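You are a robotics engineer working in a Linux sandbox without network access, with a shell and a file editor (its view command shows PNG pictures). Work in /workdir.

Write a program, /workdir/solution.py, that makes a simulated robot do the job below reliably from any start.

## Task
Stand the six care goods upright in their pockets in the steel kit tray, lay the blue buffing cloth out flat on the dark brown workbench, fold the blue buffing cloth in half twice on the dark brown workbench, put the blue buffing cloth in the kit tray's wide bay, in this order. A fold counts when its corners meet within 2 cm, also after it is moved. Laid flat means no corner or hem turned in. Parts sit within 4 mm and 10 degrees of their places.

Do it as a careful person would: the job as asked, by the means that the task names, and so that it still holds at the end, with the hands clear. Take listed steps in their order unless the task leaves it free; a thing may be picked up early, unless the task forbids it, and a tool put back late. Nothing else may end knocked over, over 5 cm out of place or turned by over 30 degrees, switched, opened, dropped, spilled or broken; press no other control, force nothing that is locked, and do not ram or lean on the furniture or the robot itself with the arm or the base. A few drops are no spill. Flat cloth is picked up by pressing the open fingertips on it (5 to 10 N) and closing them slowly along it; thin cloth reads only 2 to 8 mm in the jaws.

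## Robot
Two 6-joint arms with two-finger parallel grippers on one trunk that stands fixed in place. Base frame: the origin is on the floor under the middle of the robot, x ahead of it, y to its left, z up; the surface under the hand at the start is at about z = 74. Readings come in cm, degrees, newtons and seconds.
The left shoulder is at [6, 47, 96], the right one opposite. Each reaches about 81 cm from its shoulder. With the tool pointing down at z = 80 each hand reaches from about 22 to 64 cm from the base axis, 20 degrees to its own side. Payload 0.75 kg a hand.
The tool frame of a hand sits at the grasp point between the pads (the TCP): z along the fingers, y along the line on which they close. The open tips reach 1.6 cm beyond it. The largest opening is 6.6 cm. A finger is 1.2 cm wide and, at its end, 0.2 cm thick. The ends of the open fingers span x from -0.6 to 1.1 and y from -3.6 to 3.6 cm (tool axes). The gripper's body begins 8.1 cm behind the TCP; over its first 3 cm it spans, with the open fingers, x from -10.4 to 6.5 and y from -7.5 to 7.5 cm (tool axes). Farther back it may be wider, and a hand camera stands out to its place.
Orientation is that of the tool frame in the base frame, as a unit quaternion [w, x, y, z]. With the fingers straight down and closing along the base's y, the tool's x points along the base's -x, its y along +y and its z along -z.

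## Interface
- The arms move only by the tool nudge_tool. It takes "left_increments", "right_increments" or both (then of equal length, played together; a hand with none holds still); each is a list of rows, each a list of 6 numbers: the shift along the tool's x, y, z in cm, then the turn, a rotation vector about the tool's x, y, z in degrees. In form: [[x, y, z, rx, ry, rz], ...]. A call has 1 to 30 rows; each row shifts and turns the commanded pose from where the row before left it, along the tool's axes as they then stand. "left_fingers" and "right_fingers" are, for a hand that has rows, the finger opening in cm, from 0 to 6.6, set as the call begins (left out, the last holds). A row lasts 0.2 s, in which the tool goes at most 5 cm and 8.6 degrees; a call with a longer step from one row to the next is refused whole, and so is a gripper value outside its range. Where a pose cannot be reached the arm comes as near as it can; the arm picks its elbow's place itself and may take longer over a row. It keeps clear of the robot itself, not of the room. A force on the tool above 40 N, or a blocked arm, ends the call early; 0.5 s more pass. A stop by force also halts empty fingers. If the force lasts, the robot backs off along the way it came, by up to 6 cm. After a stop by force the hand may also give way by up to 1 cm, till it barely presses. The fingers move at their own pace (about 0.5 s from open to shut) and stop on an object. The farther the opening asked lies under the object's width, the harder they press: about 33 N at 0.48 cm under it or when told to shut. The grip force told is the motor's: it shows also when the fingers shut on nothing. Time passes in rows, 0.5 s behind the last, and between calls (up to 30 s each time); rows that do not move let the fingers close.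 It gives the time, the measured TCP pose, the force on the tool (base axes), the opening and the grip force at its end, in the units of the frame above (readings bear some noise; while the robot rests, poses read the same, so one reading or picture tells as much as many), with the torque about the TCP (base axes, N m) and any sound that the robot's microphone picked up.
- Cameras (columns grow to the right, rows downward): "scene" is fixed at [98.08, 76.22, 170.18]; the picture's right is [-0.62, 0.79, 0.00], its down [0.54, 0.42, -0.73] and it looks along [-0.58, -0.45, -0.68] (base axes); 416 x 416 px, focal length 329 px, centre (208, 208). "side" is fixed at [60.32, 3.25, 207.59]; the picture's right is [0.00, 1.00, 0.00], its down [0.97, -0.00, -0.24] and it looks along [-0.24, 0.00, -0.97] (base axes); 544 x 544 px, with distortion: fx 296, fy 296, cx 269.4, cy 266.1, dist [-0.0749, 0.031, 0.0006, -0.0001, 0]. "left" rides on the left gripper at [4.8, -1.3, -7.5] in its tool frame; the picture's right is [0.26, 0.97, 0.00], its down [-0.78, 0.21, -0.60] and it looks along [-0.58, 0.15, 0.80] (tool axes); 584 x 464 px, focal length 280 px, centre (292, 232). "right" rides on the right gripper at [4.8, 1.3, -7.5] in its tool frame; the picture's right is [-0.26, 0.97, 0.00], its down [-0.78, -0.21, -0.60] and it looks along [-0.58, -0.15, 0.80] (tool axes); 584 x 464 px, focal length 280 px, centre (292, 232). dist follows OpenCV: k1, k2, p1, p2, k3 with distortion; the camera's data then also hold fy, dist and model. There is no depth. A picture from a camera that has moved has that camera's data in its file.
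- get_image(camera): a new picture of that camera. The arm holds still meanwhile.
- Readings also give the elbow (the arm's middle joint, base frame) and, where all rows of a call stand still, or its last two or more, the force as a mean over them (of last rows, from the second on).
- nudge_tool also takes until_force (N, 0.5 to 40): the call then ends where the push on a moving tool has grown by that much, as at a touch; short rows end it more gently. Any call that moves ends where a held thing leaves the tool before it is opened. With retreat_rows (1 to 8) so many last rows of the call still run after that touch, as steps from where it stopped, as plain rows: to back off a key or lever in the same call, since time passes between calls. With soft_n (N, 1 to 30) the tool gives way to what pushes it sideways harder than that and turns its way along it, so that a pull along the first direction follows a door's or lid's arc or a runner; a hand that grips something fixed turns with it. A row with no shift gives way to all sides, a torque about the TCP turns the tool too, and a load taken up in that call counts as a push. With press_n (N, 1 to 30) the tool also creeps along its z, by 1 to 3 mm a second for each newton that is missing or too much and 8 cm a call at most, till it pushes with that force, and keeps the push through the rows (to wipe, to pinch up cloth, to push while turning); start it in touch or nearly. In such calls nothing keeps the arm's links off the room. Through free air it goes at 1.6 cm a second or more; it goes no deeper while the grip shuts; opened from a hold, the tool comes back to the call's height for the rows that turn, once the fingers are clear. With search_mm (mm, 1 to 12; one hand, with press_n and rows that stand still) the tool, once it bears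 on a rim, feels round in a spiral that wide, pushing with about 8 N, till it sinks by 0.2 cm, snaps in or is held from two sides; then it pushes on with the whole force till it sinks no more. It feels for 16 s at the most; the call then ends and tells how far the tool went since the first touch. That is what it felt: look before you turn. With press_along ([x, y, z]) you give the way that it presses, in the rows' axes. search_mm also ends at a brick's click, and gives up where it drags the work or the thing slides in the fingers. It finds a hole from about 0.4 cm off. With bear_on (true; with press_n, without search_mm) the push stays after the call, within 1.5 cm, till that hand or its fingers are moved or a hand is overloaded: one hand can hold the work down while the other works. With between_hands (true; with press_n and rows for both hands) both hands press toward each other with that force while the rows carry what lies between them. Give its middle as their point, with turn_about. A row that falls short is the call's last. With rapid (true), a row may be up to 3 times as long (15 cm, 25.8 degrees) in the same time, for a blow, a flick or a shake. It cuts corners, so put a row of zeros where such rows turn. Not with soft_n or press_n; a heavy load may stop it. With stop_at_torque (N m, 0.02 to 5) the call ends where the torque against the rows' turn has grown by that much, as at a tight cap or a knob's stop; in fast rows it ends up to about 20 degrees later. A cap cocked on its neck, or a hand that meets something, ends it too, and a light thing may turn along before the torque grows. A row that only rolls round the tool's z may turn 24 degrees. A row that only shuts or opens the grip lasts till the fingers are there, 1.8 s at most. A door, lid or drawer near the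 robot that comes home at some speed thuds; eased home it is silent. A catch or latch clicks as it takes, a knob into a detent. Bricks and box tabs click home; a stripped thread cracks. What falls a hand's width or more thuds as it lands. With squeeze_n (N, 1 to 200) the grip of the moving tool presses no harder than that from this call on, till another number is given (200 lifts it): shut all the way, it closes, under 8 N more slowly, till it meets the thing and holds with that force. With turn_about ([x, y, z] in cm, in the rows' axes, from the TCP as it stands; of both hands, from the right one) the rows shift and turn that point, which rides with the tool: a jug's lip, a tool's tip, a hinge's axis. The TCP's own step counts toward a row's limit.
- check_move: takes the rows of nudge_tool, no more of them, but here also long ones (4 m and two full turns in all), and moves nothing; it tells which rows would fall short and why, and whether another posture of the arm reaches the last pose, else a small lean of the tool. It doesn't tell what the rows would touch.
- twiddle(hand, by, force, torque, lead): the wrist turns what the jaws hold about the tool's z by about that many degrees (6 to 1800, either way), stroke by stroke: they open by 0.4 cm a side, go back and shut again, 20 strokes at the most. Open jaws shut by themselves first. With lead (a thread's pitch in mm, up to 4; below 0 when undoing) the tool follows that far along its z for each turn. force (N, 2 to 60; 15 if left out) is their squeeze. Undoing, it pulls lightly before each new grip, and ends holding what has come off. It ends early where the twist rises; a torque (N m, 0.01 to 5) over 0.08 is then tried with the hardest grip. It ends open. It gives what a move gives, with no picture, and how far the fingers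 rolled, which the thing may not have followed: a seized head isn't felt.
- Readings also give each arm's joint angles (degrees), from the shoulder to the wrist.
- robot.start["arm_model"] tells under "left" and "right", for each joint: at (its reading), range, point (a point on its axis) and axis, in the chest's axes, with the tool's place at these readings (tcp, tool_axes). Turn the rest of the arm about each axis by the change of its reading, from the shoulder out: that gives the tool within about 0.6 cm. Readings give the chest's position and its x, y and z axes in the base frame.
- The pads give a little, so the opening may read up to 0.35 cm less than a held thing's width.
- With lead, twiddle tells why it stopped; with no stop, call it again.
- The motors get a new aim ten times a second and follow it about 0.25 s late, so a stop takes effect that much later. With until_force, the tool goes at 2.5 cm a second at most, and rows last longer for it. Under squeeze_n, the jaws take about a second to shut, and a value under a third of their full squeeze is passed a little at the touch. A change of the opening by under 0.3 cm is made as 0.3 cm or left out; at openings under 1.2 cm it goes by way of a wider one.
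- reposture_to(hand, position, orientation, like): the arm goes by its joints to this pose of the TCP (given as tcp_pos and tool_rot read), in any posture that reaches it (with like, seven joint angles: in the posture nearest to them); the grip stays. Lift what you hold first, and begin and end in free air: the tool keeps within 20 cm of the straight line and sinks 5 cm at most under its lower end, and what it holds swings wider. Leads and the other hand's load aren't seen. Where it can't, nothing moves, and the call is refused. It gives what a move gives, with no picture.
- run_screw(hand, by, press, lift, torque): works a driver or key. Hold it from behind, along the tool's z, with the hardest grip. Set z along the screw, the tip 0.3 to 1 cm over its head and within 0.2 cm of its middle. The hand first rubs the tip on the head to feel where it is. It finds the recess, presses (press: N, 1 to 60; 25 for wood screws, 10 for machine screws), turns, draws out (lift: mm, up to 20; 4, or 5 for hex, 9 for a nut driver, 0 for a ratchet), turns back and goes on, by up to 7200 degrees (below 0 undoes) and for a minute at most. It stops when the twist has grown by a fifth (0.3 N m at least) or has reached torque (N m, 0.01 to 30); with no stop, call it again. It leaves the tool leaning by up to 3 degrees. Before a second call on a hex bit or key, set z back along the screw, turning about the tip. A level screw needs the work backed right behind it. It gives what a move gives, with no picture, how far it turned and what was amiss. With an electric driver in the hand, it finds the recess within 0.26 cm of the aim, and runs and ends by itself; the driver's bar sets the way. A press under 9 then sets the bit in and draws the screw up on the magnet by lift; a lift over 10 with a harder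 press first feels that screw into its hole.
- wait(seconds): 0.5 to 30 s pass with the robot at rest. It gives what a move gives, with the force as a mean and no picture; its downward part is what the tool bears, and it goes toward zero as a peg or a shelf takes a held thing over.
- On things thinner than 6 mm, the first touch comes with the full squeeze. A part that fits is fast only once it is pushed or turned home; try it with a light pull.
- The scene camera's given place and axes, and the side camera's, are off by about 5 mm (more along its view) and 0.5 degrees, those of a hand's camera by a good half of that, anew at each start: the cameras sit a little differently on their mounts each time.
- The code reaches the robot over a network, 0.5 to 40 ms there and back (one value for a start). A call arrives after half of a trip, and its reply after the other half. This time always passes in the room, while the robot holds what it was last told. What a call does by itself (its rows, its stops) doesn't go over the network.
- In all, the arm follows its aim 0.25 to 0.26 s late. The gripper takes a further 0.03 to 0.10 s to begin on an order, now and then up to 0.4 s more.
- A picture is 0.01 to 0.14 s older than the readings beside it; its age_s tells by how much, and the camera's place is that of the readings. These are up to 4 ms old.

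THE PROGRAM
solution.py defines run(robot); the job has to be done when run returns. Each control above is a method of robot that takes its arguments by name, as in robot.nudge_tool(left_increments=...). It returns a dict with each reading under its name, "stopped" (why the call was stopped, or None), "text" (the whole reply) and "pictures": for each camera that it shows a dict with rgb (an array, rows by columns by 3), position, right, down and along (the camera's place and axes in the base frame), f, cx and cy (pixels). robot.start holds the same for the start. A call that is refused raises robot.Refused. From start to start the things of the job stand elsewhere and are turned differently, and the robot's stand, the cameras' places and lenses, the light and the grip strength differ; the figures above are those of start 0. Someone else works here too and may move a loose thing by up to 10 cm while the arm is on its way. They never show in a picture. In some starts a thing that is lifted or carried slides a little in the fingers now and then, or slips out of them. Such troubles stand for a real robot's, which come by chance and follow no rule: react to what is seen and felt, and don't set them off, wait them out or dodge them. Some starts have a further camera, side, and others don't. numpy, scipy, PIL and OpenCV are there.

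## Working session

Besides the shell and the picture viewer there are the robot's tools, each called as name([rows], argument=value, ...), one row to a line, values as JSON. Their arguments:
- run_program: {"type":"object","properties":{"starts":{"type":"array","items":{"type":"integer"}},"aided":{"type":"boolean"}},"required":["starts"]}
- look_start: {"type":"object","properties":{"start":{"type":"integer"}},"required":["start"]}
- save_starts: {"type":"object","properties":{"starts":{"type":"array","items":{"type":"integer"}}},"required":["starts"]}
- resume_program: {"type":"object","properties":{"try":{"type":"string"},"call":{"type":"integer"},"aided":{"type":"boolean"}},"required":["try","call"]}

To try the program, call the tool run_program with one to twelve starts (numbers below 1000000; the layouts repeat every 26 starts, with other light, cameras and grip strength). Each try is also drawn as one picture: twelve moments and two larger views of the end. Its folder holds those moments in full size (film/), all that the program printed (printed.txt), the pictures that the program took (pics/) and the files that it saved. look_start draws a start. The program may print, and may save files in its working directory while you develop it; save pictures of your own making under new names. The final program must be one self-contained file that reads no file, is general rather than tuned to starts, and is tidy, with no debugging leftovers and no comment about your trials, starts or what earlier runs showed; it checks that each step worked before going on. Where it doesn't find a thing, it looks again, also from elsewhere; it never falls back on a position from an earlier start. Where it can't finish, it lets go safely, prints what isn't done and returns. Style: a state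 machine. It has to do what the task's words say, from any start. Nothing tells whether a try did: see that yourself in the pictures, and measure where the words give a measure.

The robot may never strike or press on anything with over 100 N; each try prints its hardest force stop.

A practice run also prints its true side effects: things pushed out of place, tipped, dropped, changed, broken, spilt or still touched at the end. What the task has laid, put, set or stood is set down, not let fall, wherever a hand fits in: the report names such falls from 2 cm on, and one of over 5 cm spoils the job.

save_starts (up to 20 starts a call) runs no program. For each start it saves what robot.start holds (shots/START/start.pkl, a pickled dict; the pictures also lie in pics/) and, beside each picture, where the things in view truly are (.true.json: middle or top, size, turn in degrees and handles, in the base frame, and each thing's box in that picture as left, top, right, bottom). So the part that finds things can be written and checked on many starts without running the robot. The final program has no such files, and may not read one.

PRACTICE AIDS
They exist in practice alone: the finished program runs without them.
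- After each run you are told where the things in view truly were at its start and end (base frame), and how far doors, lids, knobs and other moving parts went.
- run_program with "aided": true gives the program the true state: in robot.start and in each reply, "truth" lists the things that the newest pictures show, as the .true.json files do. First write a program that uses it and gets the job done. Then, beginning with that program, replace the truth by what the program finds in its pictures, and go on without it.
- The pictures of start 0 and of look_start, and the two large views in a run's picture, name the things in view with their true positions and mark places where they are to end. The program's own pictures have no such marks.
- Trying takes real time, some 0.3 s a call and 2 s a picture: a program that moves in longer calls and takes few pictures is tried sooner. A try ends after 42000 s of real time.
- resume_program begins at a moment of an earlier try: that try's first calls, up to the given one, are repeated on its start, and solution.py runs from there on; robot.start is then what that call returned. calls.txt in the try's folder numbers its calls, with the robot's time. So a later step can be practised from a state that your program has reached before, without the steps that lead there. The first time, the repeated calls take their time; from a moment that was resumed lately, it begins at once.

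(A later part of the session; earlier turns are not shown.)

View /workdir/v/a.jpg

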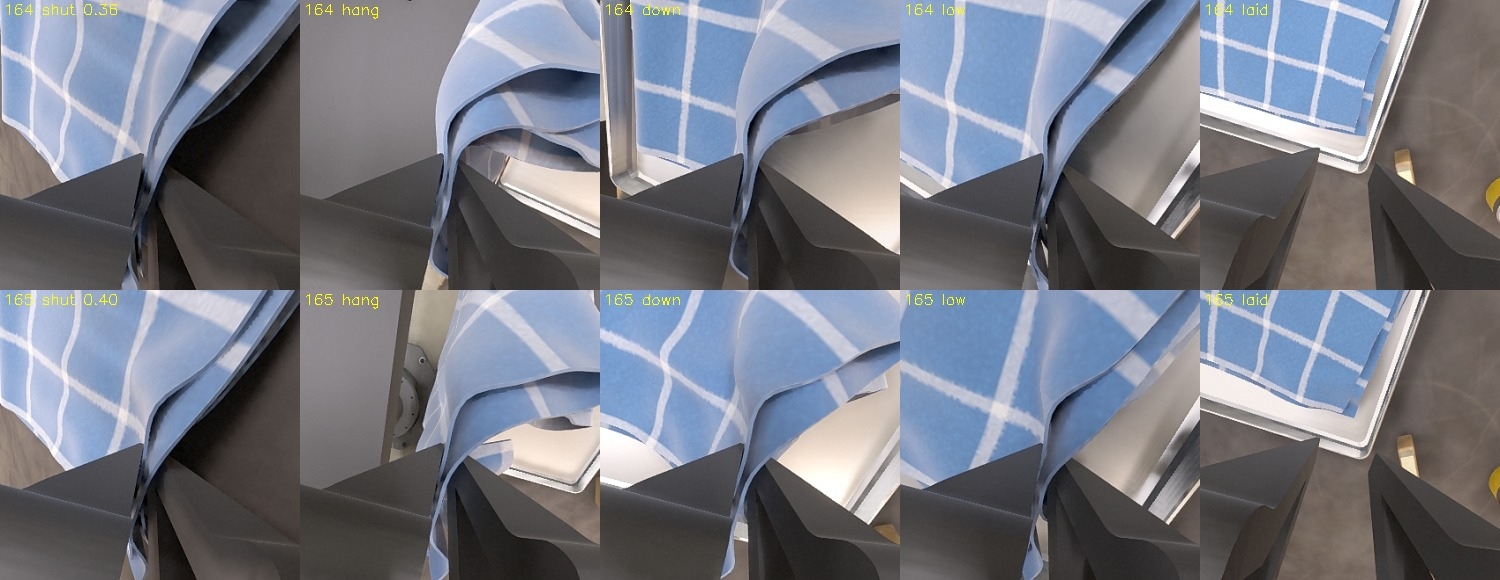

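```bash
cd /workdir && ls && cat opts.txt && cat variants.txt && wc -l src/*.py && cat exp/r3.py
```

```text
allsim.sh
an.py
av.py
bak
bay.py
ck
cl.sh
dry.py
ed.py
exp
fit1.pkl
fit1.py
fit2.pkl
fit2.py
fit3.py
fit4.py
lay.py
look.sh
mk.sh
mkstate.py
mont.py
multi.sh
o.sh
off.py
ofl.py
opts.txt
pdiag.py
pics
plan_test.py
runs
sc.py
sc2.py
sh.py
shots
show.sh
sidecrop.py
sim.py
sm.sh
solution.py
src
st.py
start0
t.py
t1.py
t2.py
t3.py
tsheet.py
tv.py
two.py
v
variants.txt
wv.py
z.py
zm.py
goods=0,gate=0,once=1,real=900
depth4=2.2
depth4=2.2,inset=5.5,r0=5,path=((19,21),(17,18.7),(13,15),(9,11.5),(5.5,7.5)),tail=((4.5,5,-10),(2.2,3.4,-5),(0.6,2.2,15),(0,1.4,30))   183 src/a_base.py
   192 src/b_cam.py
   370 src/c_arm.py
   289 src/d_tray.py
    36 src/dev.py
    86 src/dev2.py
   134 src/dev3.py
   224 src/e_goods.py
   351 src/f_plan.py
   158 src/g_sheet.py
   391 src/h_hold.py
   329 src/i_lay.py
   384 src/j_job.py
   279 src/k_cloth.py
  3406 total
def lay6(grip,way,roll):
    tray=grip.world.tray; spin=wrap(heading(way*tray.R[:,1])-heading(grip.inward)); chi=np.cross(grip.side,grip.inward)[2]
    inward,side=(about_z(spin)@o for o in (grip.inward,grip.side)); sk=V.get('sk',15)*chi; back=about_z(sk)@inward
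    end=tray.apply((BAY,0,FLOOR))-V.get('end',9.4)*inward+(V.get('wide',6.9)-grip.inset)*side+grip.depth*inward
    at=lambda b,h,r,s=0:grip.pose(end+b*back+h*UP+s*side,r,spin+V.get('tw',0)*chi)
    high=grip.hem+30*UP+8*grip.way; r0=V.get('r0',25)
    carrying=[grip.pose(grip.hem+6*UP+4*grip.way,45),grip.pose(grip.hem+15*UP+7*grip.way,35)]
    carrying+=[grip.pose(high+f*flat(end+21*back-high),r0,f*spin) for f in np.linspace(0,1,7)]
    laying=[at(*s,r0) for s in V.get('path',((21,21),(19,18.7),(15,15.5),(11,12),(6.5,8.3)))]
    return carrying,laying,[at(*s) for s in V.get('tail',((3.0,5,25),(0.6,2.8,30),(0,1.4,30)))],[at(-1.5,3,roll),at(-2.6,5.5,0.8*roll),at(-2.6,12,0.3*roll)]
def lab(self):
    body, hands, arm = self.body, self.hands, self.left
    grip, pin, *placing = plan_stowing_cloth(self.world, self.arms, *self.open_corner())
    grip = hands.get_under(self.sheet, dataclasses.replace(grip,inset=V.get('inset',6.0)))
    hands.shut_on(grip, 0.2)
    carrying, laying, tail, leaving = lay6(grip, *placing)
    body.move(arm, carrying, 2.5, free=False); body.wait(1.0); CLOTH('hang'); body.look(arm); LOG[-1]['tag']='hang'
    body.move(arm, laying, 2.0, free=False); CLOTH('down'); body.look(arm); LOG[-1]['tag']='down'
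    body.move(arm, tail[:-1], 2.0, free=False); CLOTH('down'); body.look(arm); LOG[-1]['tag']='low'
    hands.lay_down(arm, tail[-1:], leaving); CLOTH('FINAL')
    body.move(arm,[leaving[-1].shifted(6*UP)]); body.look(arm); LOG[-1]['tag']='laid'
lab.__name__='stow'; ClothJob.stow=lab
Job.finish=lambda s:None
```

```bash
cd /workdir && cat src/h_hold.py
```

```text
# ---------------------------------------------------------------- holding the cloth

FINGERTIP = vec(0.35, 0, TIP)
JOINT_SOFTNESS = vec(0.16, 0.16, 0.19, 0.5, 0.5, 0.5)
LEANS = np.arange(0.0, 72.0)
SPREAD, SWEEP = 4.0, 1.5


def tips_at(point, R):
    return Pose(point - R @ FINGERTIP, R)


def lean_needed(arm, point, R, axis, reach):
    """The least turn of the tool about `axis` through its tips that brings the wrist within `reach`."""
    back = R @ (arm.model.wrist - FINGERTIP)
    along, angles = axis * (axis @ back), np.radians(LEANS)[:, None]
    wrists = point + along + (back - along) * np.cos(angles) + np.cross(axis, back) * np.sin(angles)
    wrists = arm.base_fault(arm.errors).local(wrists)
    bent = arm.model.posture(wrists)[:, 1] - arm.errors[1] < arm.model.limits[1, 1] - 2.5
    easy = bent & (np.linalg.norm(wrists - arm.shoulder, axis=1) < reach)
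    return LEANS[easy.argmax() if easy.any() else -1]


def reaching(arm, point, R):
    """The tool with its tips at the point and axes R, leaning away from its shoulder as far as it has to."""
    axis = np.cross(unit(flat(point - arm.shoulder)), UP)
    return tips_at(point, turn(lean_needed(arm, point, R, axis, 57.0) * axis) @ R)


@functools.lru_cache(maxsize=None)
def gripper_tree():
    return spatial.cKDTree(gripper_cloud(SPREAD))


def arms_apart(joints):
    """The gap between the arms at the given joint angles."""
    if len(joints) < 2:
        return np.inf
    tools = [arm.tool_at(q) for arm, q in joints.items()]
    limbs = [np.linspace(tool.apply(arm.model.wrist), arm.model.chain(q + arm.errors[:6])[1][2], 7)
             for tool, (arm, q) in zip(tools, joints.items())]
    hands = gripper_tree().query(tools[0].local(tools[1].apply(gripper_cloud(SPREAD))))[0].min()
    forearms = [gripper_tree().query(tool.local(limb))[0].min() - 5.5 for tool, limb in zip(tools, limbs[::-1])]
    return min(hands, *forearms, spatial.distance.cdist(*limbs).min() - 11)


def passage(world, joints, stages, room=0.3, opening=3.0):
    """The arms' joints after they have gone from `joints` through stages of poses, or None if they cannot."""
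    joints = dict(joints)
    for stage in stages:
        for arm, pose in zip(joints, stage):
            path = arm.line([pose], 3.0, seed=joints[arm])
            if path is None or any(q[4] < 10 or abs(q[5]) > 172 for q in path):
                WHY['joints ' + arm.side] += 1
                return None
            if world.gaps(pose.apply(gripper_cloud(opening)))[1:].min() < room:
                WHY['room %s %s' % (arm.side, 'walls foam plate bin rags t t t t t t t'.split()[world.gaps(pose.apply(gripper_cloud(opening)))[1:].argmin()])] += 1
                return None
            joints[arm] = path[-1]
        if arms_apart(joints) < 1.5:
            WHY['apart'] += 1
            return None
    return joints


class Pinch:
    """How a hand sets its open fingertips on the cloth round a point, with its camera facing `yaw`.

    It leans about the line of its fingertips as far as reach and room ask; `joints` is None where no lean will do."""

    def __init__(self, world, arm, point, yaw, eye_distance=18.0):
        self.world, self.arm, self.point, self.yaw, self.eye_distance = world, arm, on_bench(point), yaw, eye_distance
        self.level, ahead = pointing_down(yaw), direction(yaw)
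        axis = np.cross(ahead * np.sign(ahead @ (self.point - arm.shoulder)), UP)
        least, self.joints = lean_needed(arm, self.point, self.level, axis, 57.5), None
        for self.lean in [lean for lean in (least, least + 10, least + 20, least + 30) if lean <= 48] + [-12, -24] * int(least == 0):
            R = turn(self.lean * axis) @ self.level
            edge = vec(0.5 * np.clip(-R[2, 0] / 0.15, -1, 1), 0, 0)
            self.tool = Pose(self.point + 0.2 * UP - R @ (FINGERTIP + edge), R)
            self.gap = min(world.gaps(self.tool.apply(gripper_cloud(SPREAD)))[1:].min(), self.tool.apply(GRIPPER[-8:])[:, 2].min() - BENCH - 0.8)
            self.joints = arm.joints_for(self.tool, np.zeros(6)) if self.gap > 0.8 else None
            if self.joints is not None:
                break

    def shifted(self, shift):
        return Pinch(self.world, self.arm, self.point + shift, self.yaw, self.eye_distance)

    def sideways(self, way):
        """The direction in which the fingers close, as far as it goes that way."""
        closing = self.level[:, 1]
        return closing * np.clip(1.5 * closing @ unit(way), -1, 1)

    def pressing(self, force):
        """Joints at which the fingertips bear down with about that force."""
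        return self.joints - 0.46 * force * JOINT_SOFTNESS * self.arm.model.jacobian(self.joints)[1][2]

    def lookout_joints(self):
        """Joints above the pinch at which the camera looks at its place, or None."""
        tool = Pose(self.point - self.tool.R @ self.arm.mount.apply(self.eye_distance * unit((0, -0.4, 1))), self.tool.R)
        for height in (8, 11, 14):
            tool = tool.shifted(over(BENCH + height, tool.apply(FINGERTIP)[2]) * UP)
            if self.world.gaps(tool.apply(gripper_cloud(OPEN))).min() > 1.0:
                return self.arm.joints_for(tool, self.joints)
        return None

    def cost(self):
        """How awkward the pinch is; infinite where the hand does not reach or fit, with some reach to spare."""
        if self.joints is None or abs(self.joints[5]) > 165 or self.joints[4] < 12 or self.lookout_joints is None \
                or self.shifted(1.8 * unit(flat(self.point - self.arm.shoulder))).joints is None:
            return np.inf
        return (self.lean / 25) ** 2 + 0.6 * over(2.5, self.gap) + over(abs(self.joints[5]), 90) / 60


class Carry:
    """One or two hands that carry the cloth together, to stations: their middle's x, y and z, their turn and their span.

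    A single hand leads the cloth away from a point `behind` it."""

    def __init__(self, pinches, behind=None):
        self.pinches, self.arms = pinches, [pinch.arm for pinch in pinches]
        self.behind = behind
        self.middle = np.mean([pinch.point for pinch in pinches], axis=0)
        self.line = pinches[0].point - (pinches[-1].point if behind is None else behind)
        self.station = vec(*self.middle[:2], BENCH + 2.2, 0, norm(pinches[0].point - pinches[-1].point))

    def tips(self, station):
        return [station[:3] + about_z(station[3]) @ unit(pinch.point - self.middle) * station[4] / 2 for pinch in self.pinches]

    def stages(self, stations, step=4.0):
        """The tools' poses on the way through the stations."""
        fine = [self.station]
        for end in stations:
            change = np.abs(end - fine[-1])
            fine += list(np.linspace(fine[-1], end, int(max(norm(change[:3]), change[3] / 3, change[4] / 2) / step) + 2)[1:])
        return [[reaching(pinch.arm, tip, about_z(station[3]) @ pinch.level) for pinch, tip in zip(self.pinches, self.tips(station))]
                for station in fine[1:]]

    def passable(self, world, stations):
        return passage(world, {pinch.arm: pinch.joints for pinch in self.pinches}, self.stages(stations, 6.0)) is not None


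@dataclasses.dataclass
class FaceGrip:
    """How a hand takes all the layers of a folded cloth near an open corner, `inset` from its `side` and `depth` inside its hem.

    A stroke raises the end into an arch. The hand then lies over, slides its lower finger in under the arch and shuts."""

    world: World
    arm: Arm
    stroker: Arm
    corner: np.ndarray
    inward: np.ndarray
    side: np.ndarray
    inset: float
    depth: float
    facing: float
    askew: float

    ROLL, GAPE, ARCH = 60.0, 6.0, 3.3

    def __post_init__(self):
        self.hem = self.corner - self.inset * self.side
        self.way = about_z(self.askew * np.cross(self.side, self.inward)[2]) @ self.inward
        self.level, self.axis = pointing_down(heading(self.way) + self.facing), np.cross(self.way, UP)

    def stroke(self):
        deep = (1.4 + OPEN / 2 * abs(self.way @ self.side)) / (self.way @ self.inward)
        return Pinch(self.world, self.stroker, self.hem + deep * self.way, heading(self.way) + 180 * (self.stroker is not self.arm), 20.0)

    def shifted(self, shift):
        return dataclasses.replace(self, corner=self.corner + shift)

    def at_corner(self):
        """The grip to which the finger slides along the hem, so that the layers cannot part at the corner as they hang."""
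        askew = np.radians(25)
        return dataclasses.replace(self, inset=V.get('wing', 2.3) - self.depth * np.tan(askew), depth=self.depth / np.cos(askew), askew=np.degrees(askew))

    def pose(self, point, roll, spin=0.0):
        """The tool with its tips at a point, lying over by `roll` and turned about the vertical by `spin`."""
        return reaching(self.arm, point, about_z(spin) @ turn(roll * self.axis) @ self.level)

    def lower_tip(self, depth, height):
        """The open tool lying over with its lower fingertip so far inside the hem and above the bench."""
        R = turn(self.ROLL * self.axis) @ self.level
        return Pose(self.hem + depth * self.way + height * UP - R @ (FINGERTIP - vec(0, np.sign(R[2, 1]) * self.GAPE / 2, 0)), R)

    def tip_of(self, tool):
        """How far inside the hem and above the bench the open tool's lower fingertip is."""
        tip = tool.apply(FINGERTIP - vec(0, np.sign(tool.R[2, 1]) * self.GAPE / 2, 0)) - self.hem
        return vec(tip @ self.way, tip[2])

    def lying_over(self):
        return [self.pose(self.hem - 3 * self.way + 5 * UP, 0.5 * self.ROLL), self.lower_tip(-2.2, 1.5), self.lower_tip(-1.6, 0.5)]

    def shut(self):
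        return tips_at(self.hem + self.depth * self.way + 1.1 * UP, turn(48 * self.axis) @ self.level)

    def joints_when_in(self):
        """The joints with the finger under the arch, or None if the hand does not reach or fit on the way there."""
        if not np.isfinite(self.stroke.cost):
            WHY['stroke ' + self.arm.side] += 1
            return None
        poses = [*self.lying_over(), self.lower_tip(-1.1, -0.1), self.lower_tip(self.depth, 0.5)]
        joints = self.arm.joints_for(poses[0], np.zeros(6))
        return None if joints is None else passage(self.world, {self.arm: joints}, [[pose] for pose in poses], 1.0)


class Hands:
    """What the hands do with the cloth."""

    def __init__(self, body):
        self.body = body
        self.taken_at = {}

    def look_for(self, sheet, arm, joints, point, radius):
        """Look from these joints. Returns the view and how far from its charted place it shows the cloth round a point."""
        self.body.rise(arm, 82)
        self.body.travel(arm, joints, 86, OPEN)
        view = self.body.look(arm)
        shift = sheet.offset(view, point, radius)
        if shift is None:
            raise Trouble("the cloth does not lie as it was seen")
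        return view, shift

    def glance(self, sheet, arm, point):
        """How far from its charted place a hand sees the cloth round a point, from the nearest viewpoint."""
        joints = next(arm.viewpoints(point, (20, 24, 28, 33), 81), None)
        if joints is None:
            raise Trouble("the %s hand cannot see the cloth" % arm.side)
        self.body.park(self.body.other(arm))
        return self.look_for(sheet, arm, joints, point, 6.0)[1]

    def sight(self, sheet, pinch, point, radius, on_line=False):
        """The same from above a pinch, across it by the white line there if the pinch is to be on one."""
        view, shift = self.look_for(sheet, pinch.arm, pinch.lookout_joints, point, radius)
        return shift + white_line(view, pinch.point + shift, unit(pinch.point - point)) if on_line else shift

    def press(self, pinch, opening, force):
        body, arm = self.body, pinch.arm
        if pinch.joints is None:
            raise Trouble("the %s hand does not reach the cloth" % arm.side)
        body.move(arm, [pinch.tool.shifted(4 * UP), pinch.tool.shifted(1.2 * UP)], 2.5, opening)
        body.settle([arm], 0.22)
        self.slide([pinch], None, force)
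        P('  pressed', arm.side, 'lean', pinch.lean, (arm.tool.p - pinch.tool.p).round(1), 'F', arm.force[2])

    def slide(self, pinches, opening, force):
        """Set the fingers' opening while the hands go on to pinches close by, bearing down."""
        paths = {pinch.arm: np.linspace(pinch.arm.goal, pinch.pressing(force), 5)[1:] for pinch in pinches}
        self.body.follow(paths, opening, free=False, squeeze_n=60)

    def pinch(self, pinch, inward):
        """Press the open fingertips on the cloth, draw the outer one to the inner one and lift a little. Returns the pinch then."""
        body, arm = self.body, pinch.arm
        shut = pinch.shifted(pinch.sideways(inward) * SPREAD / 2)
        shut = pinch if shut.joints is None else shut
        for force in (7, 9):
            self.press(pinch, SPREAD, force)
            self.taken_at[arm] = shut.tool
            with contextlib.suppress(Slip):
                self.slide([shut], 0.0, force)
            with contextlib.suppress(Slip):
                body.move(arm, [shut.tool.shifted(2 * UP)], 1.0, 0.0, free=False)
            P('  pinched', arm.side, arm.opening)
            if self.holding(arm):
                return shut
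        raise Trouble("the %s hand does not get hold of the cloth" % arm.side)

    def arch(self, grip):
        """Gather the end into an arch that is high enough to stand by itself."""
        body, arm = self.body, grip.stroker
        self.press(grip.stroke, OPEN, 5.5)
        body.follow({arm: [arm.goal] * 2}, grip.ARCH, free=False, squeeze_n=200)
        body.move(arm, [grip.stroke.tool.shifted(1.3 * UP)], 1.0, grip.ARCH + 0.5, free=False)
        body.move(arm, [grip.stroke.tool.shifted(3.5 * UP)], 1.5, OPEN, free=False)

    def slide_under(self, grip):
        """Feel for the bench with the lower finger, and slide it along the bench in under the arch."""
        body, arm = self.body, grip.arm
        body.settle([arm], 0.2)
        CLOTH('arch', grip)
        body.move(arm, [grip.lower_tip(-1.4, -0.8)], 0.4, free=False)
        floor = grip.tip_of(arm.tool)[1]
        P('  touch', grip.tip_of(arm.tool), arm.force)
        body.move(arm, [grip.lower_tip(-1.2, floor - 0.25), grip.lower_tip(grip.depth - 1.1, floor - 0.25)], 0.5, free=False)
        P('  slid', grip.tip_of(arm.tool), arm.force)
        lag = np.clip(grip.depth - 1.1 - grip.tip_of(arm.tool)[0], 0, 1.2)
        body.move(arm, [grip.lower_tip(grip.depth - 1.1 + lag, floor - 0.1), grip.lower_tip(grip.depth + lag / 2, floor + 0.6)], 0.5, free=False)
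        P('  in', grip.tip_of(arm.tool))

    def get_under(self, sheet, grip):
        """Bring the lower finger under a folded cloth's end, each hand after a look of its own. Returns the grip as it then is."""
        body, arm, stroker = self.body, grip.arm, grip.stroker
        own = None if stroker is arm else self.glance(sheet, arm, grip.corner)
        body.park(body.other(stroker))
        stroked = grip.shifted(self.sight(sheet, grip.stroke, grip.corner, 6.0))
        self.arch(stroked)
        grip = stroked if own is None else grip.shifted(own)
        if own is not None:
            body.park(stroker)
            body.travel(arm, arm.joints_for(grip.lying_over()[0].shifted(5 * UP), np.zeros(6)), 86)
        body.move(arm, grip.lying_over(), 2.5, grip.GAPE)
        self.slide_under(grip)
        return grip

    def set_down_on(self, pinch):
        """Come over a pinch and bear lightly on the cloth there with the open fingertips."""
        self.body.rise(pinch.arm)
        self.body.travel(pinch.arm, pinch.arm.joints_for(pinch.tool.shifted(7 * UP), pinch.joints), 79, OPEN)
        self.press(pinch, OPEN, 4)

    def shut_on(self, grip, thickness):
        """Shut the fingers. If they hold less than that thickness, a layer is left out: they open again and withdraw."""
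        body, arm = self.body, grip.arm
        body.follow({arm: arm.line([grip.shut()], 1.0, 3)}, 0.0, free=False)
        self.taken_at[arm] = grip.shut()
        CLOTH('shut %.2f' % arm.opening, grip)
        if not self.holding(arm, thickness):
            body.follow({arm: arm.line([grip.lower_tip(grip.depth - 0.5, 0.6)], 1.0, 3)}, grip.GAPE, free=False)
            body.move(arm, [grip.lower_tip(-2.2, 1.2), grip.lying_over()[0]], 1.0, free=False)
            raise Trouble("the fingers do not hold all the layers")

    def lay_down(self, arm, laying, leaving):
        """Take the cloth through the poses, open the fingers and withdraw."""
        self.body.move(arm, laying, 2.0, free=False)
        if not self.holding(arm):
            raise Trouble("the cloth has left the fingers")
        self.body.follow({arm: arm.line([laying[-1].shifted(0.45 * UP)], 1.0, 2)}, 2.2, free=False)
        self.taken_at.clear()
        self.body.move(arm, leaving, 1.5, free=False)

    def holding(self, arm, least=0.08):
        return arm in self.taken_at and least < arm.opening < 2.0

    def carry(self, carry, stations, step=2.5):
        self.body.move_both(dict(zip(carry.arms, zip(*carry.stages(stations)))), step, free=False)
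        carry.station = stations[-1]
        if not all(self.holding(arm) for arm in carry.arms):
            raise Trouble("the cloth has left the fingers")

    def stretch(self, carry, step, most):
        """Part the hands until the cloth between them holds them back; returns their span then."""
        while True:
            span = norm(np.subtract(*[arm.tool.apply(FINGERTIP) for arm in carry.arms]))
            P('  span %.1f lag %.2f' % (span, carry.station[4] - span))
            if carry.station[4] - span > 0.75 or carry.station[4] + step > most:
                return span
            self.carry(carry, [carry.station + vec(0, 0, 0, 0, step)])

    def iron(self, strokes):
        """Land the fingertips and part them under pressure, so that the pinched pleats lie flat again."""
        fitting = [all(pinch.joints is not None for pinch in stroke) for stroke in strokes]
        P('  iron', fitting)
        self.body.move_both({landed.arm: [reaching(landed.arm, landed.point + 1.2 * UP, landed.level) if not fits
                                          else landed.tool.shifted(0.4 * UP)] for (landed, _), fits in zip(strokes, fitting)}, 1.5, free=False)
        for pinches, opening in zip(zip(*itertools.compress(strokes, fitting)), (None, SPREAD + 0.4)):
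            self.slide(pinches, opening, 4)

    def let_go(self, carry, opening):
        """Open the fingers and draw them up and away."""
        self.body.set_fingers(carry.arms, opening)
        self.taken_at.clear()
        paths = {}
        for arm, tip in zip(carry.arms, carry.tips(carry.station)):
            tool, away = arm.tool_at(arm.goal), unit(flat(arm.shoulder - tip))
            paths[arm] = [tool.shifted(3 * UP + away), tool.shifted(10 * UP + 5 * away)]
        self.body.move_both(paths, 1.5, free=False)

    def put_back(self):
        """Lower what the hands hold to where they took it, let go, and rise."""
        body = self.body
        tools = {arm: tool for arm, tool in self.taken_at.items() if self.holding(arm, 0.02)}
        if tools:
            above = lambda arm: tools[arm].shifted(max(arm.tool.p[2] - tools[arm].p[2], 2) * UP)
            far = [arm for arm in tools if norm(flat(arm.tool.p - tools[arm].p)) > 8]
            if far and len(tools) == 1:
                body.rise(far[0], BENCH + 29)
            for stage in (above, lambda arm: tools[arm].shifted(0.8 * UP)):
                goals = {arm: arm.joints_for(stage(arm), np.zeros(6)) for arm in tools}
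                if all(q is not None for q in goals.values()):
                    count = max(len(arm.sweep(q)) for arm, q in goals.items())
                    body.follow({arm: np.linspace(arm.goal, q, 2 * count + 1)[1:] for arm, q in goals.items()}, free=False)
        body.set_fingers(body.arms, SPREAD, squeeze_n=200)
        self.taken_at.clear()
        for arm in body.arms:
            body.rise(arm)
```

```bash
cd /workdir && cat src/k_cloth.py
```

```text
class ClothJob(Machine):
    """Lays the cloth out flat, folds it twice and puts it in the tray's bay, looking at it after each step."""

    def __init__(self, job):
        super().__init__()
        self.job, self.body, self.world = job, job.body, job.world
        self.left, self.right = self.arms = job.body.arms
        self.hands = Hands(job.body)
        self.lookouts, self.sheet, self.done, self.holds = [], None, [], []
        self.expected = CLOTH_POINTS[::8, ::8][self.world.to_cloth[::8, ::8] < 2]
        self.open_side = self.open_end = np.zeros(3)

    # looking

    def find_lookouts(self):
        """Joints at which either hand looks down on the bench from high above, each with the view that it would have."""
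        self.body.set_fingers(self.arms, OPEN, squeeze_n=200)
        for arm in self.arms:
            blank = self.body.look(arm)
            for x, y, yaw, lean in itertools.product(range(26, 60, 8), range(-25, 66, 10), (0, -90), (0, 18)):
                q = arm.joints_for(Pose((x, y * arm.sign, 106), pointing_down(yaw * arm.sign, lean)), np.zeros(6))
                if q is not None:
                    view = copy.copy(blank)
                    view.pose = arm.camera_at(q)[0]
                    self.lookouts.append((arm, q, view))

    def survey(self, wanted):
        """Look from above until the wanted points and the cloth's whole outline are charted. Returns the views."""
        sheet, views = Sheet(self.world), []
        for _ in range(12):
            groups = [wanted] if sheet.outline is None else [wanted, sheet.outline[::8], sheet.unseen()[::4]]
            points = np.vstack(groups)
            lacking = lambda shown: over(1, shown / 0.013)
            before = lacking(on_chart(sheet.sharpness, points))
            gains = [over(before, lacking(sharpness(view, points))).sum() * (1 - norm(arm.tool.p - view.pose.p) / 200)
                     for arm, _, view in self.lookouts]
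            if max(gains) < (0.5 if len(sheet.unseen()) else 2 + 0.02 * len(wanted)):
                break
            arm, q, _ = self.lookouts[int(np.argmax(gains))]
            self.body.park(self.body.other(arm))
            self.body.rise(arm)
            self.body.travel(arm, q, fingers=OPEN)
            views.append(self.body.look(arm))
            sheet.add(views[-1])
        self.sheet = sheet
        return views

    def chart_bench(self):
        """Find the cloth, and where the bench has room for it."""
        if not self.lookouts:
            self.find_lookouts()
        self.job.locate_tray()
        wanted = box_points(np.arange(20, 74, 2.5), np.arange(-58, max(self.world.tray.p[1], 20) + 15 * self.attempts["search"], 2.5), (BENCH,))
        views = self.survey(wanted)
        if self.sheet.outline is None:
            if not self.attempt("search", 3):
                return None
            return self.chart_bench
        self.world.chart_rim(views)
        self.world.chart_room(views, self.sheet.mask > 0)
        return self.decide

    def inspect(self):
        self.survey(self.expected)
        return self.chart_bench if self.sheet.outline is None else self.decide

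    def lies_as(self, size, off, dent):
        """Whether the cloth fills a rectangle of about that size."""
        strays = self.sheet.strays(size)
        P('  shape', self.sheet.rectangle()[1], np.round(strays, 2))
        return strays[0] < off and strays[1] < dent

    def decide(self):
        """Go on from the last step whose result the bench shows."""
        self.expected = CLOTH_POINTS[::8, ::8][self.sheet.depth[::8, ::8] > -1]
        CLOTH('decide')
        SHOW(self)
        if self.lies_as(vec(WIDTH, LENGTH), 1.25, 1.2):
            self.done = ["flat"]
            return self.fold_once
        if self.done[-1:] == ["first fold"] and self.lies_as(vec(WIDTH / 2, LENGTH), 1.5, 1.5):
            return self.fold_again
        if self.done[-1:] == ["second fold"] and self.lies_as(vec(WIDTH / 2, LENGTH / 2), 1.8, 2.0):
            return self.stow
        folded_twice, self.done = len(self.done) > 2, []
        return self.pull if folded_twice else self.spread

    def expect(self, lay, depth, length):
        self.expected = lay.frame.apply(box_points(*[np.arange(-size / 2, size / 2, 2.0) for size in (depth, length)], (0,)))

    def make_room(self, state):
        """The hands cannot go on where the cloth lies: begin again with `state`, and shun that place."""
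        P('TROUBLE cramped', self.sheet.rectangle()[0].p)
        self.world.cramped.append(self.sheet.rectangle()[0].p)
        self.done = []
        return state

    # laying it flat

    def take(self, carry, marks, radius, on_line=False):
        """Pinch the cloth with each hand in turn, after a close look at it round a mark. Returns the carry as it is held."""
        pinches = {}
        order = sorted(zip(carry.pinches, marks), key=lambda pair: norm(pair[0].arm.tool.p - pair[0].point))
        self.body.park(self.body.other(order[0][0].arm))
        for pinch, mark in order:
            shift = self.hands.sight(self.sheet, pinch, mark, radius, on_line)
            pinches[pinch.arm] = self.hands.pinch(pinch.shifted(shift), (carry.middle if carry.behind is None else carry.behind) - pinch.point)
        return Carry([pinches[arm] for arm in carry.arms], carry.behind)

    def spread(self):
        """Take the cloth by a long hem if one shows, else by its far ends; stretch it and lay it down trailing."""
        if not self.attempt("spread", 24):
            return None
        world, sheet, hands = self.world, self.sheet, self.hands
        hems = long_hems(sheet) if sheet.area > 0.36 * LENGTH * WIDTH else []
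        P('SPREAD area %.0f' % sheet.area, [(round(d, 1), a[:2].round(), b[:2].round()) for d, a, b in hems[:3]])
        misled = self.holds[-1:] == ["hem"] and sheet.area < 0.75 * LENGTH * WIDTH
        hems = [entry for entry in hems[:3] if entry[0] < (3 if misled else 5)]
        heaped = self.holds[-1:] != ["corner"] and sheet.area < 0.3 * LENGTH * WIDTH
        if not hems and (misled or heaped or self.holds[-2:] == ["ends", "ends"]):
            return self.pull
        self.open_side = np.zeros(3)
        plan = next(filter(None, (plan_spreading(world, self.arms, sheet, ends, True) for _, *ends in hems)), None)
        hold = "hem" if plan else "ends"
        if hems and plan is None:
            self.make_room(None)
        plan = plan or plan_spreading(world, self.arms, sheet, far_ends(sheet), False)
        if plan is None:
            return self.make_room(self.pull)
        P(' plan', plan.ends[0][:2], plan.ends[1][:2], [(p.point[:2], round(p.yaw), p.lean) for p in plan.carry.pinches], 'lay', plan.lay.frame.p[:2], round(heading(plan.lay.frame.R[:, 0])), plan.lay.way, 'hang', plan.lay.hang, 'cost %.1f' % plan.lay.cost)
        carry = self.take(plan.carry, plan.ends, 6.0)
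        self.expect(plan.lay, plan.lay.hang + 2, plan.most + 3)
        hands.carry(carry, plan.lay.lifting(carry, plan.least))
        span = hands.stretch(carry, 1.2 if plan.most - plan.least < 10 else 2.2, plan.most)
        hands.carry(carry, [carry.station + vec(0, 0, 0, 0, span - carry.station[4])])
        self.body.wait(1.0)
        self.holds.append(hold)
        hands.carry(carry, plan.lay.lowering(carry, span)[:-1], 2.0)
        hands.iron(plan.lay.ironing(carry, span))
        hands.let_go(carry, 4.5)
        return self.inspect

    def pull(self):
        """Take the cloth by a corner and draw it out long on the open bench."""
        if not self.attempt("pull", 10):
            return None
        sheet, hands = self.sheet, self.hands
        middle = sheet.outline.mean(0)
        places = sorted(sheet.true_corners(), key=lambda place: (middle - place) @ (self.open_side + self.open_end))
        self.open_side = self.open_end = np.zeros(3)
        plan = plan_pulling(self.world, self.arms, sheet, places + far_ends(sheet) + [middle])
        if plan is None:
            raise Trouble("neither hand reaches the cloth")
        P('PULL', plan.ends, plan.carry.arms[0].side, plan.lay.frame.p[:2], round(heading(plan.lay.frame.R[:, 0])), plan.lay.way, 'spin %.0f cost %.1f' % (plan.lay.station(plan.carry, 0, 0, 0)[3], plan.lay.cost))
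        carry = self.take(plan.carry, plan.ends, 6.0)
        self.expect(plan.lay, 48, 24)
        hands.carry(carry, high_lifting(carry, plan.lay))
        self.holds.append("corner")
        hands.carry(carry, plan.lay.lowering(carry, 0)[:-1], 2.0)
        hands.iron(plan.lay.ironing(carry, 0))
        hands.let_go(carry, 4.5)
        return self.inspect

    # folding it and putting it away

    def fold_once(self):
        """Lift the cloth by the middles of its short hems, so that its halves hang together, and lay it down as a strip."""
        if not self.attempt("first fold", 8):
            return None
        plan = plan_first_fold(self.world, self.arms, self.sheet)
        if plan is None:
            return self.make_room(self.spread)
        middles, carry, lay = plan
        P('FOLD1', [(p.point[:2], round(p.yaw), p.lean) for p in carry.pinches], 'lay', lay.frame.p[:2], round(heading(lay.frame.R[:, 0])), lay.way, 'cost %.1f' % lay.cost)
        carry = self.take(carry, middles, 17.0, True)
        span = carry.station[4]
        self.expect(lay, WIDTH / 2 + 3, LENGTH + 3)
        self.hands.carry(carry, lay.lifting(carry, span))
        self.body.wait(1.0)
        self.hands.carry(carry, lay.lowering(carry, span), 2.0)
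        self.hands.let_go(carry, 3.0)
        self.done.append("first fold")
        self.open_side = -lay.way * lay.frame.R[:, 0]
        return self.inspect

    def fold_again(self):
        """Take the strip's right end by its faces and turn it over onto the left end."""
        if not self.attempt("second fold", 12):
            return None
        body, sheet, arm = self.body, self.sheet, self.right
        frame = sheet.rectangle()[0]
        far = np.sign(frame.R[:, 0] @ self.open_side)
        side, corners = far * frame.R[:, 0], [sheet.corner(far, left)[0] for left in (-1, 1)]
        grip = plan_second_fold(self.world, arm, corners, side)
        if grip is None:
            return self.make_room(self.spread)
        P('FOLD2', corners[0][:2], corners[1][:2], grip.facing, grip.askew, grip.stroke.lean)
        corners[1] = corners[1] + self.hands.glance(sheet, arm, corners[1])
        grip = self.hands.get_under(sheet, grip)
        self.hands.shut_on(grip, V.get("thick", 0.1))
        self.hands.lay_down(arm, *folding_over(grip, corners[1]))
        CLOTH('free', grip)
        self.done.append("second fold")
        self.open_end = grip.inward
        self.expected = self.expected[(self.expected - frame.p) @ grip.inward > -2]
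        return self.inspect

    def open_corner(self):
        """The folded cloth's open corner, the direction from its open end inward, and that toward its open side."""
        frame = self.sheet.rectangle()[0]
        far, left = np.sign(frame.R[:, 0] @ self.open_side), np.sign(frame.R[:, 1] @ self.open_end)
        return self.sheet.corner(far, left)[0], -left * frame.R[:, 1], far * frame.R[:, 0]

    def stow(self):
        """Take the folded cloth by its faces at its open corner, while the other hand pins it, and lay it in the bay."""
        if not self.attempt("stow", 10):
            return None
        body, hands, arm = self.body, self.hands, self.left
        self.job.locate_tray()
        plan = plan_stowing_cloth(self.world, self.arms, *self.open_corner())
        if plan is None:
            return self.drag
        grip, pin, *placing = plan
        P('STOW', grip.corner[:2], grip.facing, grip.stroker.side, grip.stroke.lean, 'pin', pin.lean, 'way', placing, 'chi', np.cross(grip.side, grip.inward)[2])
        grip = hands.get_under(self.sheet, grip).at_corner()
        height = grip.tip_of(arm.tool_at(arm.goal))[1]
        hands.set_down_on(pin)
        body.move(arm, [grip.lower_tip(grip.depth, height)], 0.6, free=False)
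        hands.shut_on(grip, 0.335)
        body.move(pin.arm, [pin.tool.shifted(3 * UP), pin.tool.shifted(10 * UP + 4 * grip.inward)], 2.0, free=False)
        body.park(pin.arm)
        carrying, laying, leaving = stowing(grip, *placing)
        body.move(arm, carrying, 2.5, free=False)
        body.wait(1.0)
        P('  opening', arm.opening)
        CLOTH('hang')
        hands.lay_down(arm, laying, leaving)
        self.done.append("bay")
        return self.check_bay

    def drag(self):
        """Slide the folded cloth over the bench to where the hands have room to take it."""
        pinches = plan_dragging(self.world, self.arms, *self.open_corner())
        if pinches is None:
            return self.make_room(self.pull)
        first, last = pinches[0], pinches[-1]
        P('DRAG', first.arm.side, first.point[:2], last.point[:2], round(last.yaw - first.yaw))
        self.body.park(self.body.other(first.arm))
        self.hands.set_down_on(first)
        self.body.follow({first.arm: [pinch.pressing(4) for pinch in pinches]}, free=False)
        self.body.move(first.arm, [last.tool.shifted(2 * UP), last.tool.shifted(8 * UP)], 1.5, free=False)
        spin = about_z(last.yaw - first.yaw)
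        self.open_side, self.open_end = spin @ self.open_side, spin @ self.open_end
        self.expected = last.point + (self.expected - first.point) @ spin.T
        return self.inspect

    def check_bay(self):
        self.job.locate_tray()
        CLOTH('FINAL')
        EXTRA(self, self.world.tray.apply((BAY, 0, FLOOR)))
        return None

    def recover(self, state, trouble):
        P('TROUBLE', state.__name__, trouble)
        return self.back_off if self.attempt("trouble", 20) else None

    def back_off(self):
        self.hands.put_back()
        return self.inspect


def run(robot):
    job = Job(robot)
    job.run(job.wake)
    cloth = ClothJob(job)
    cloth.run(cloth.chart_bench)
    job.finish()
```

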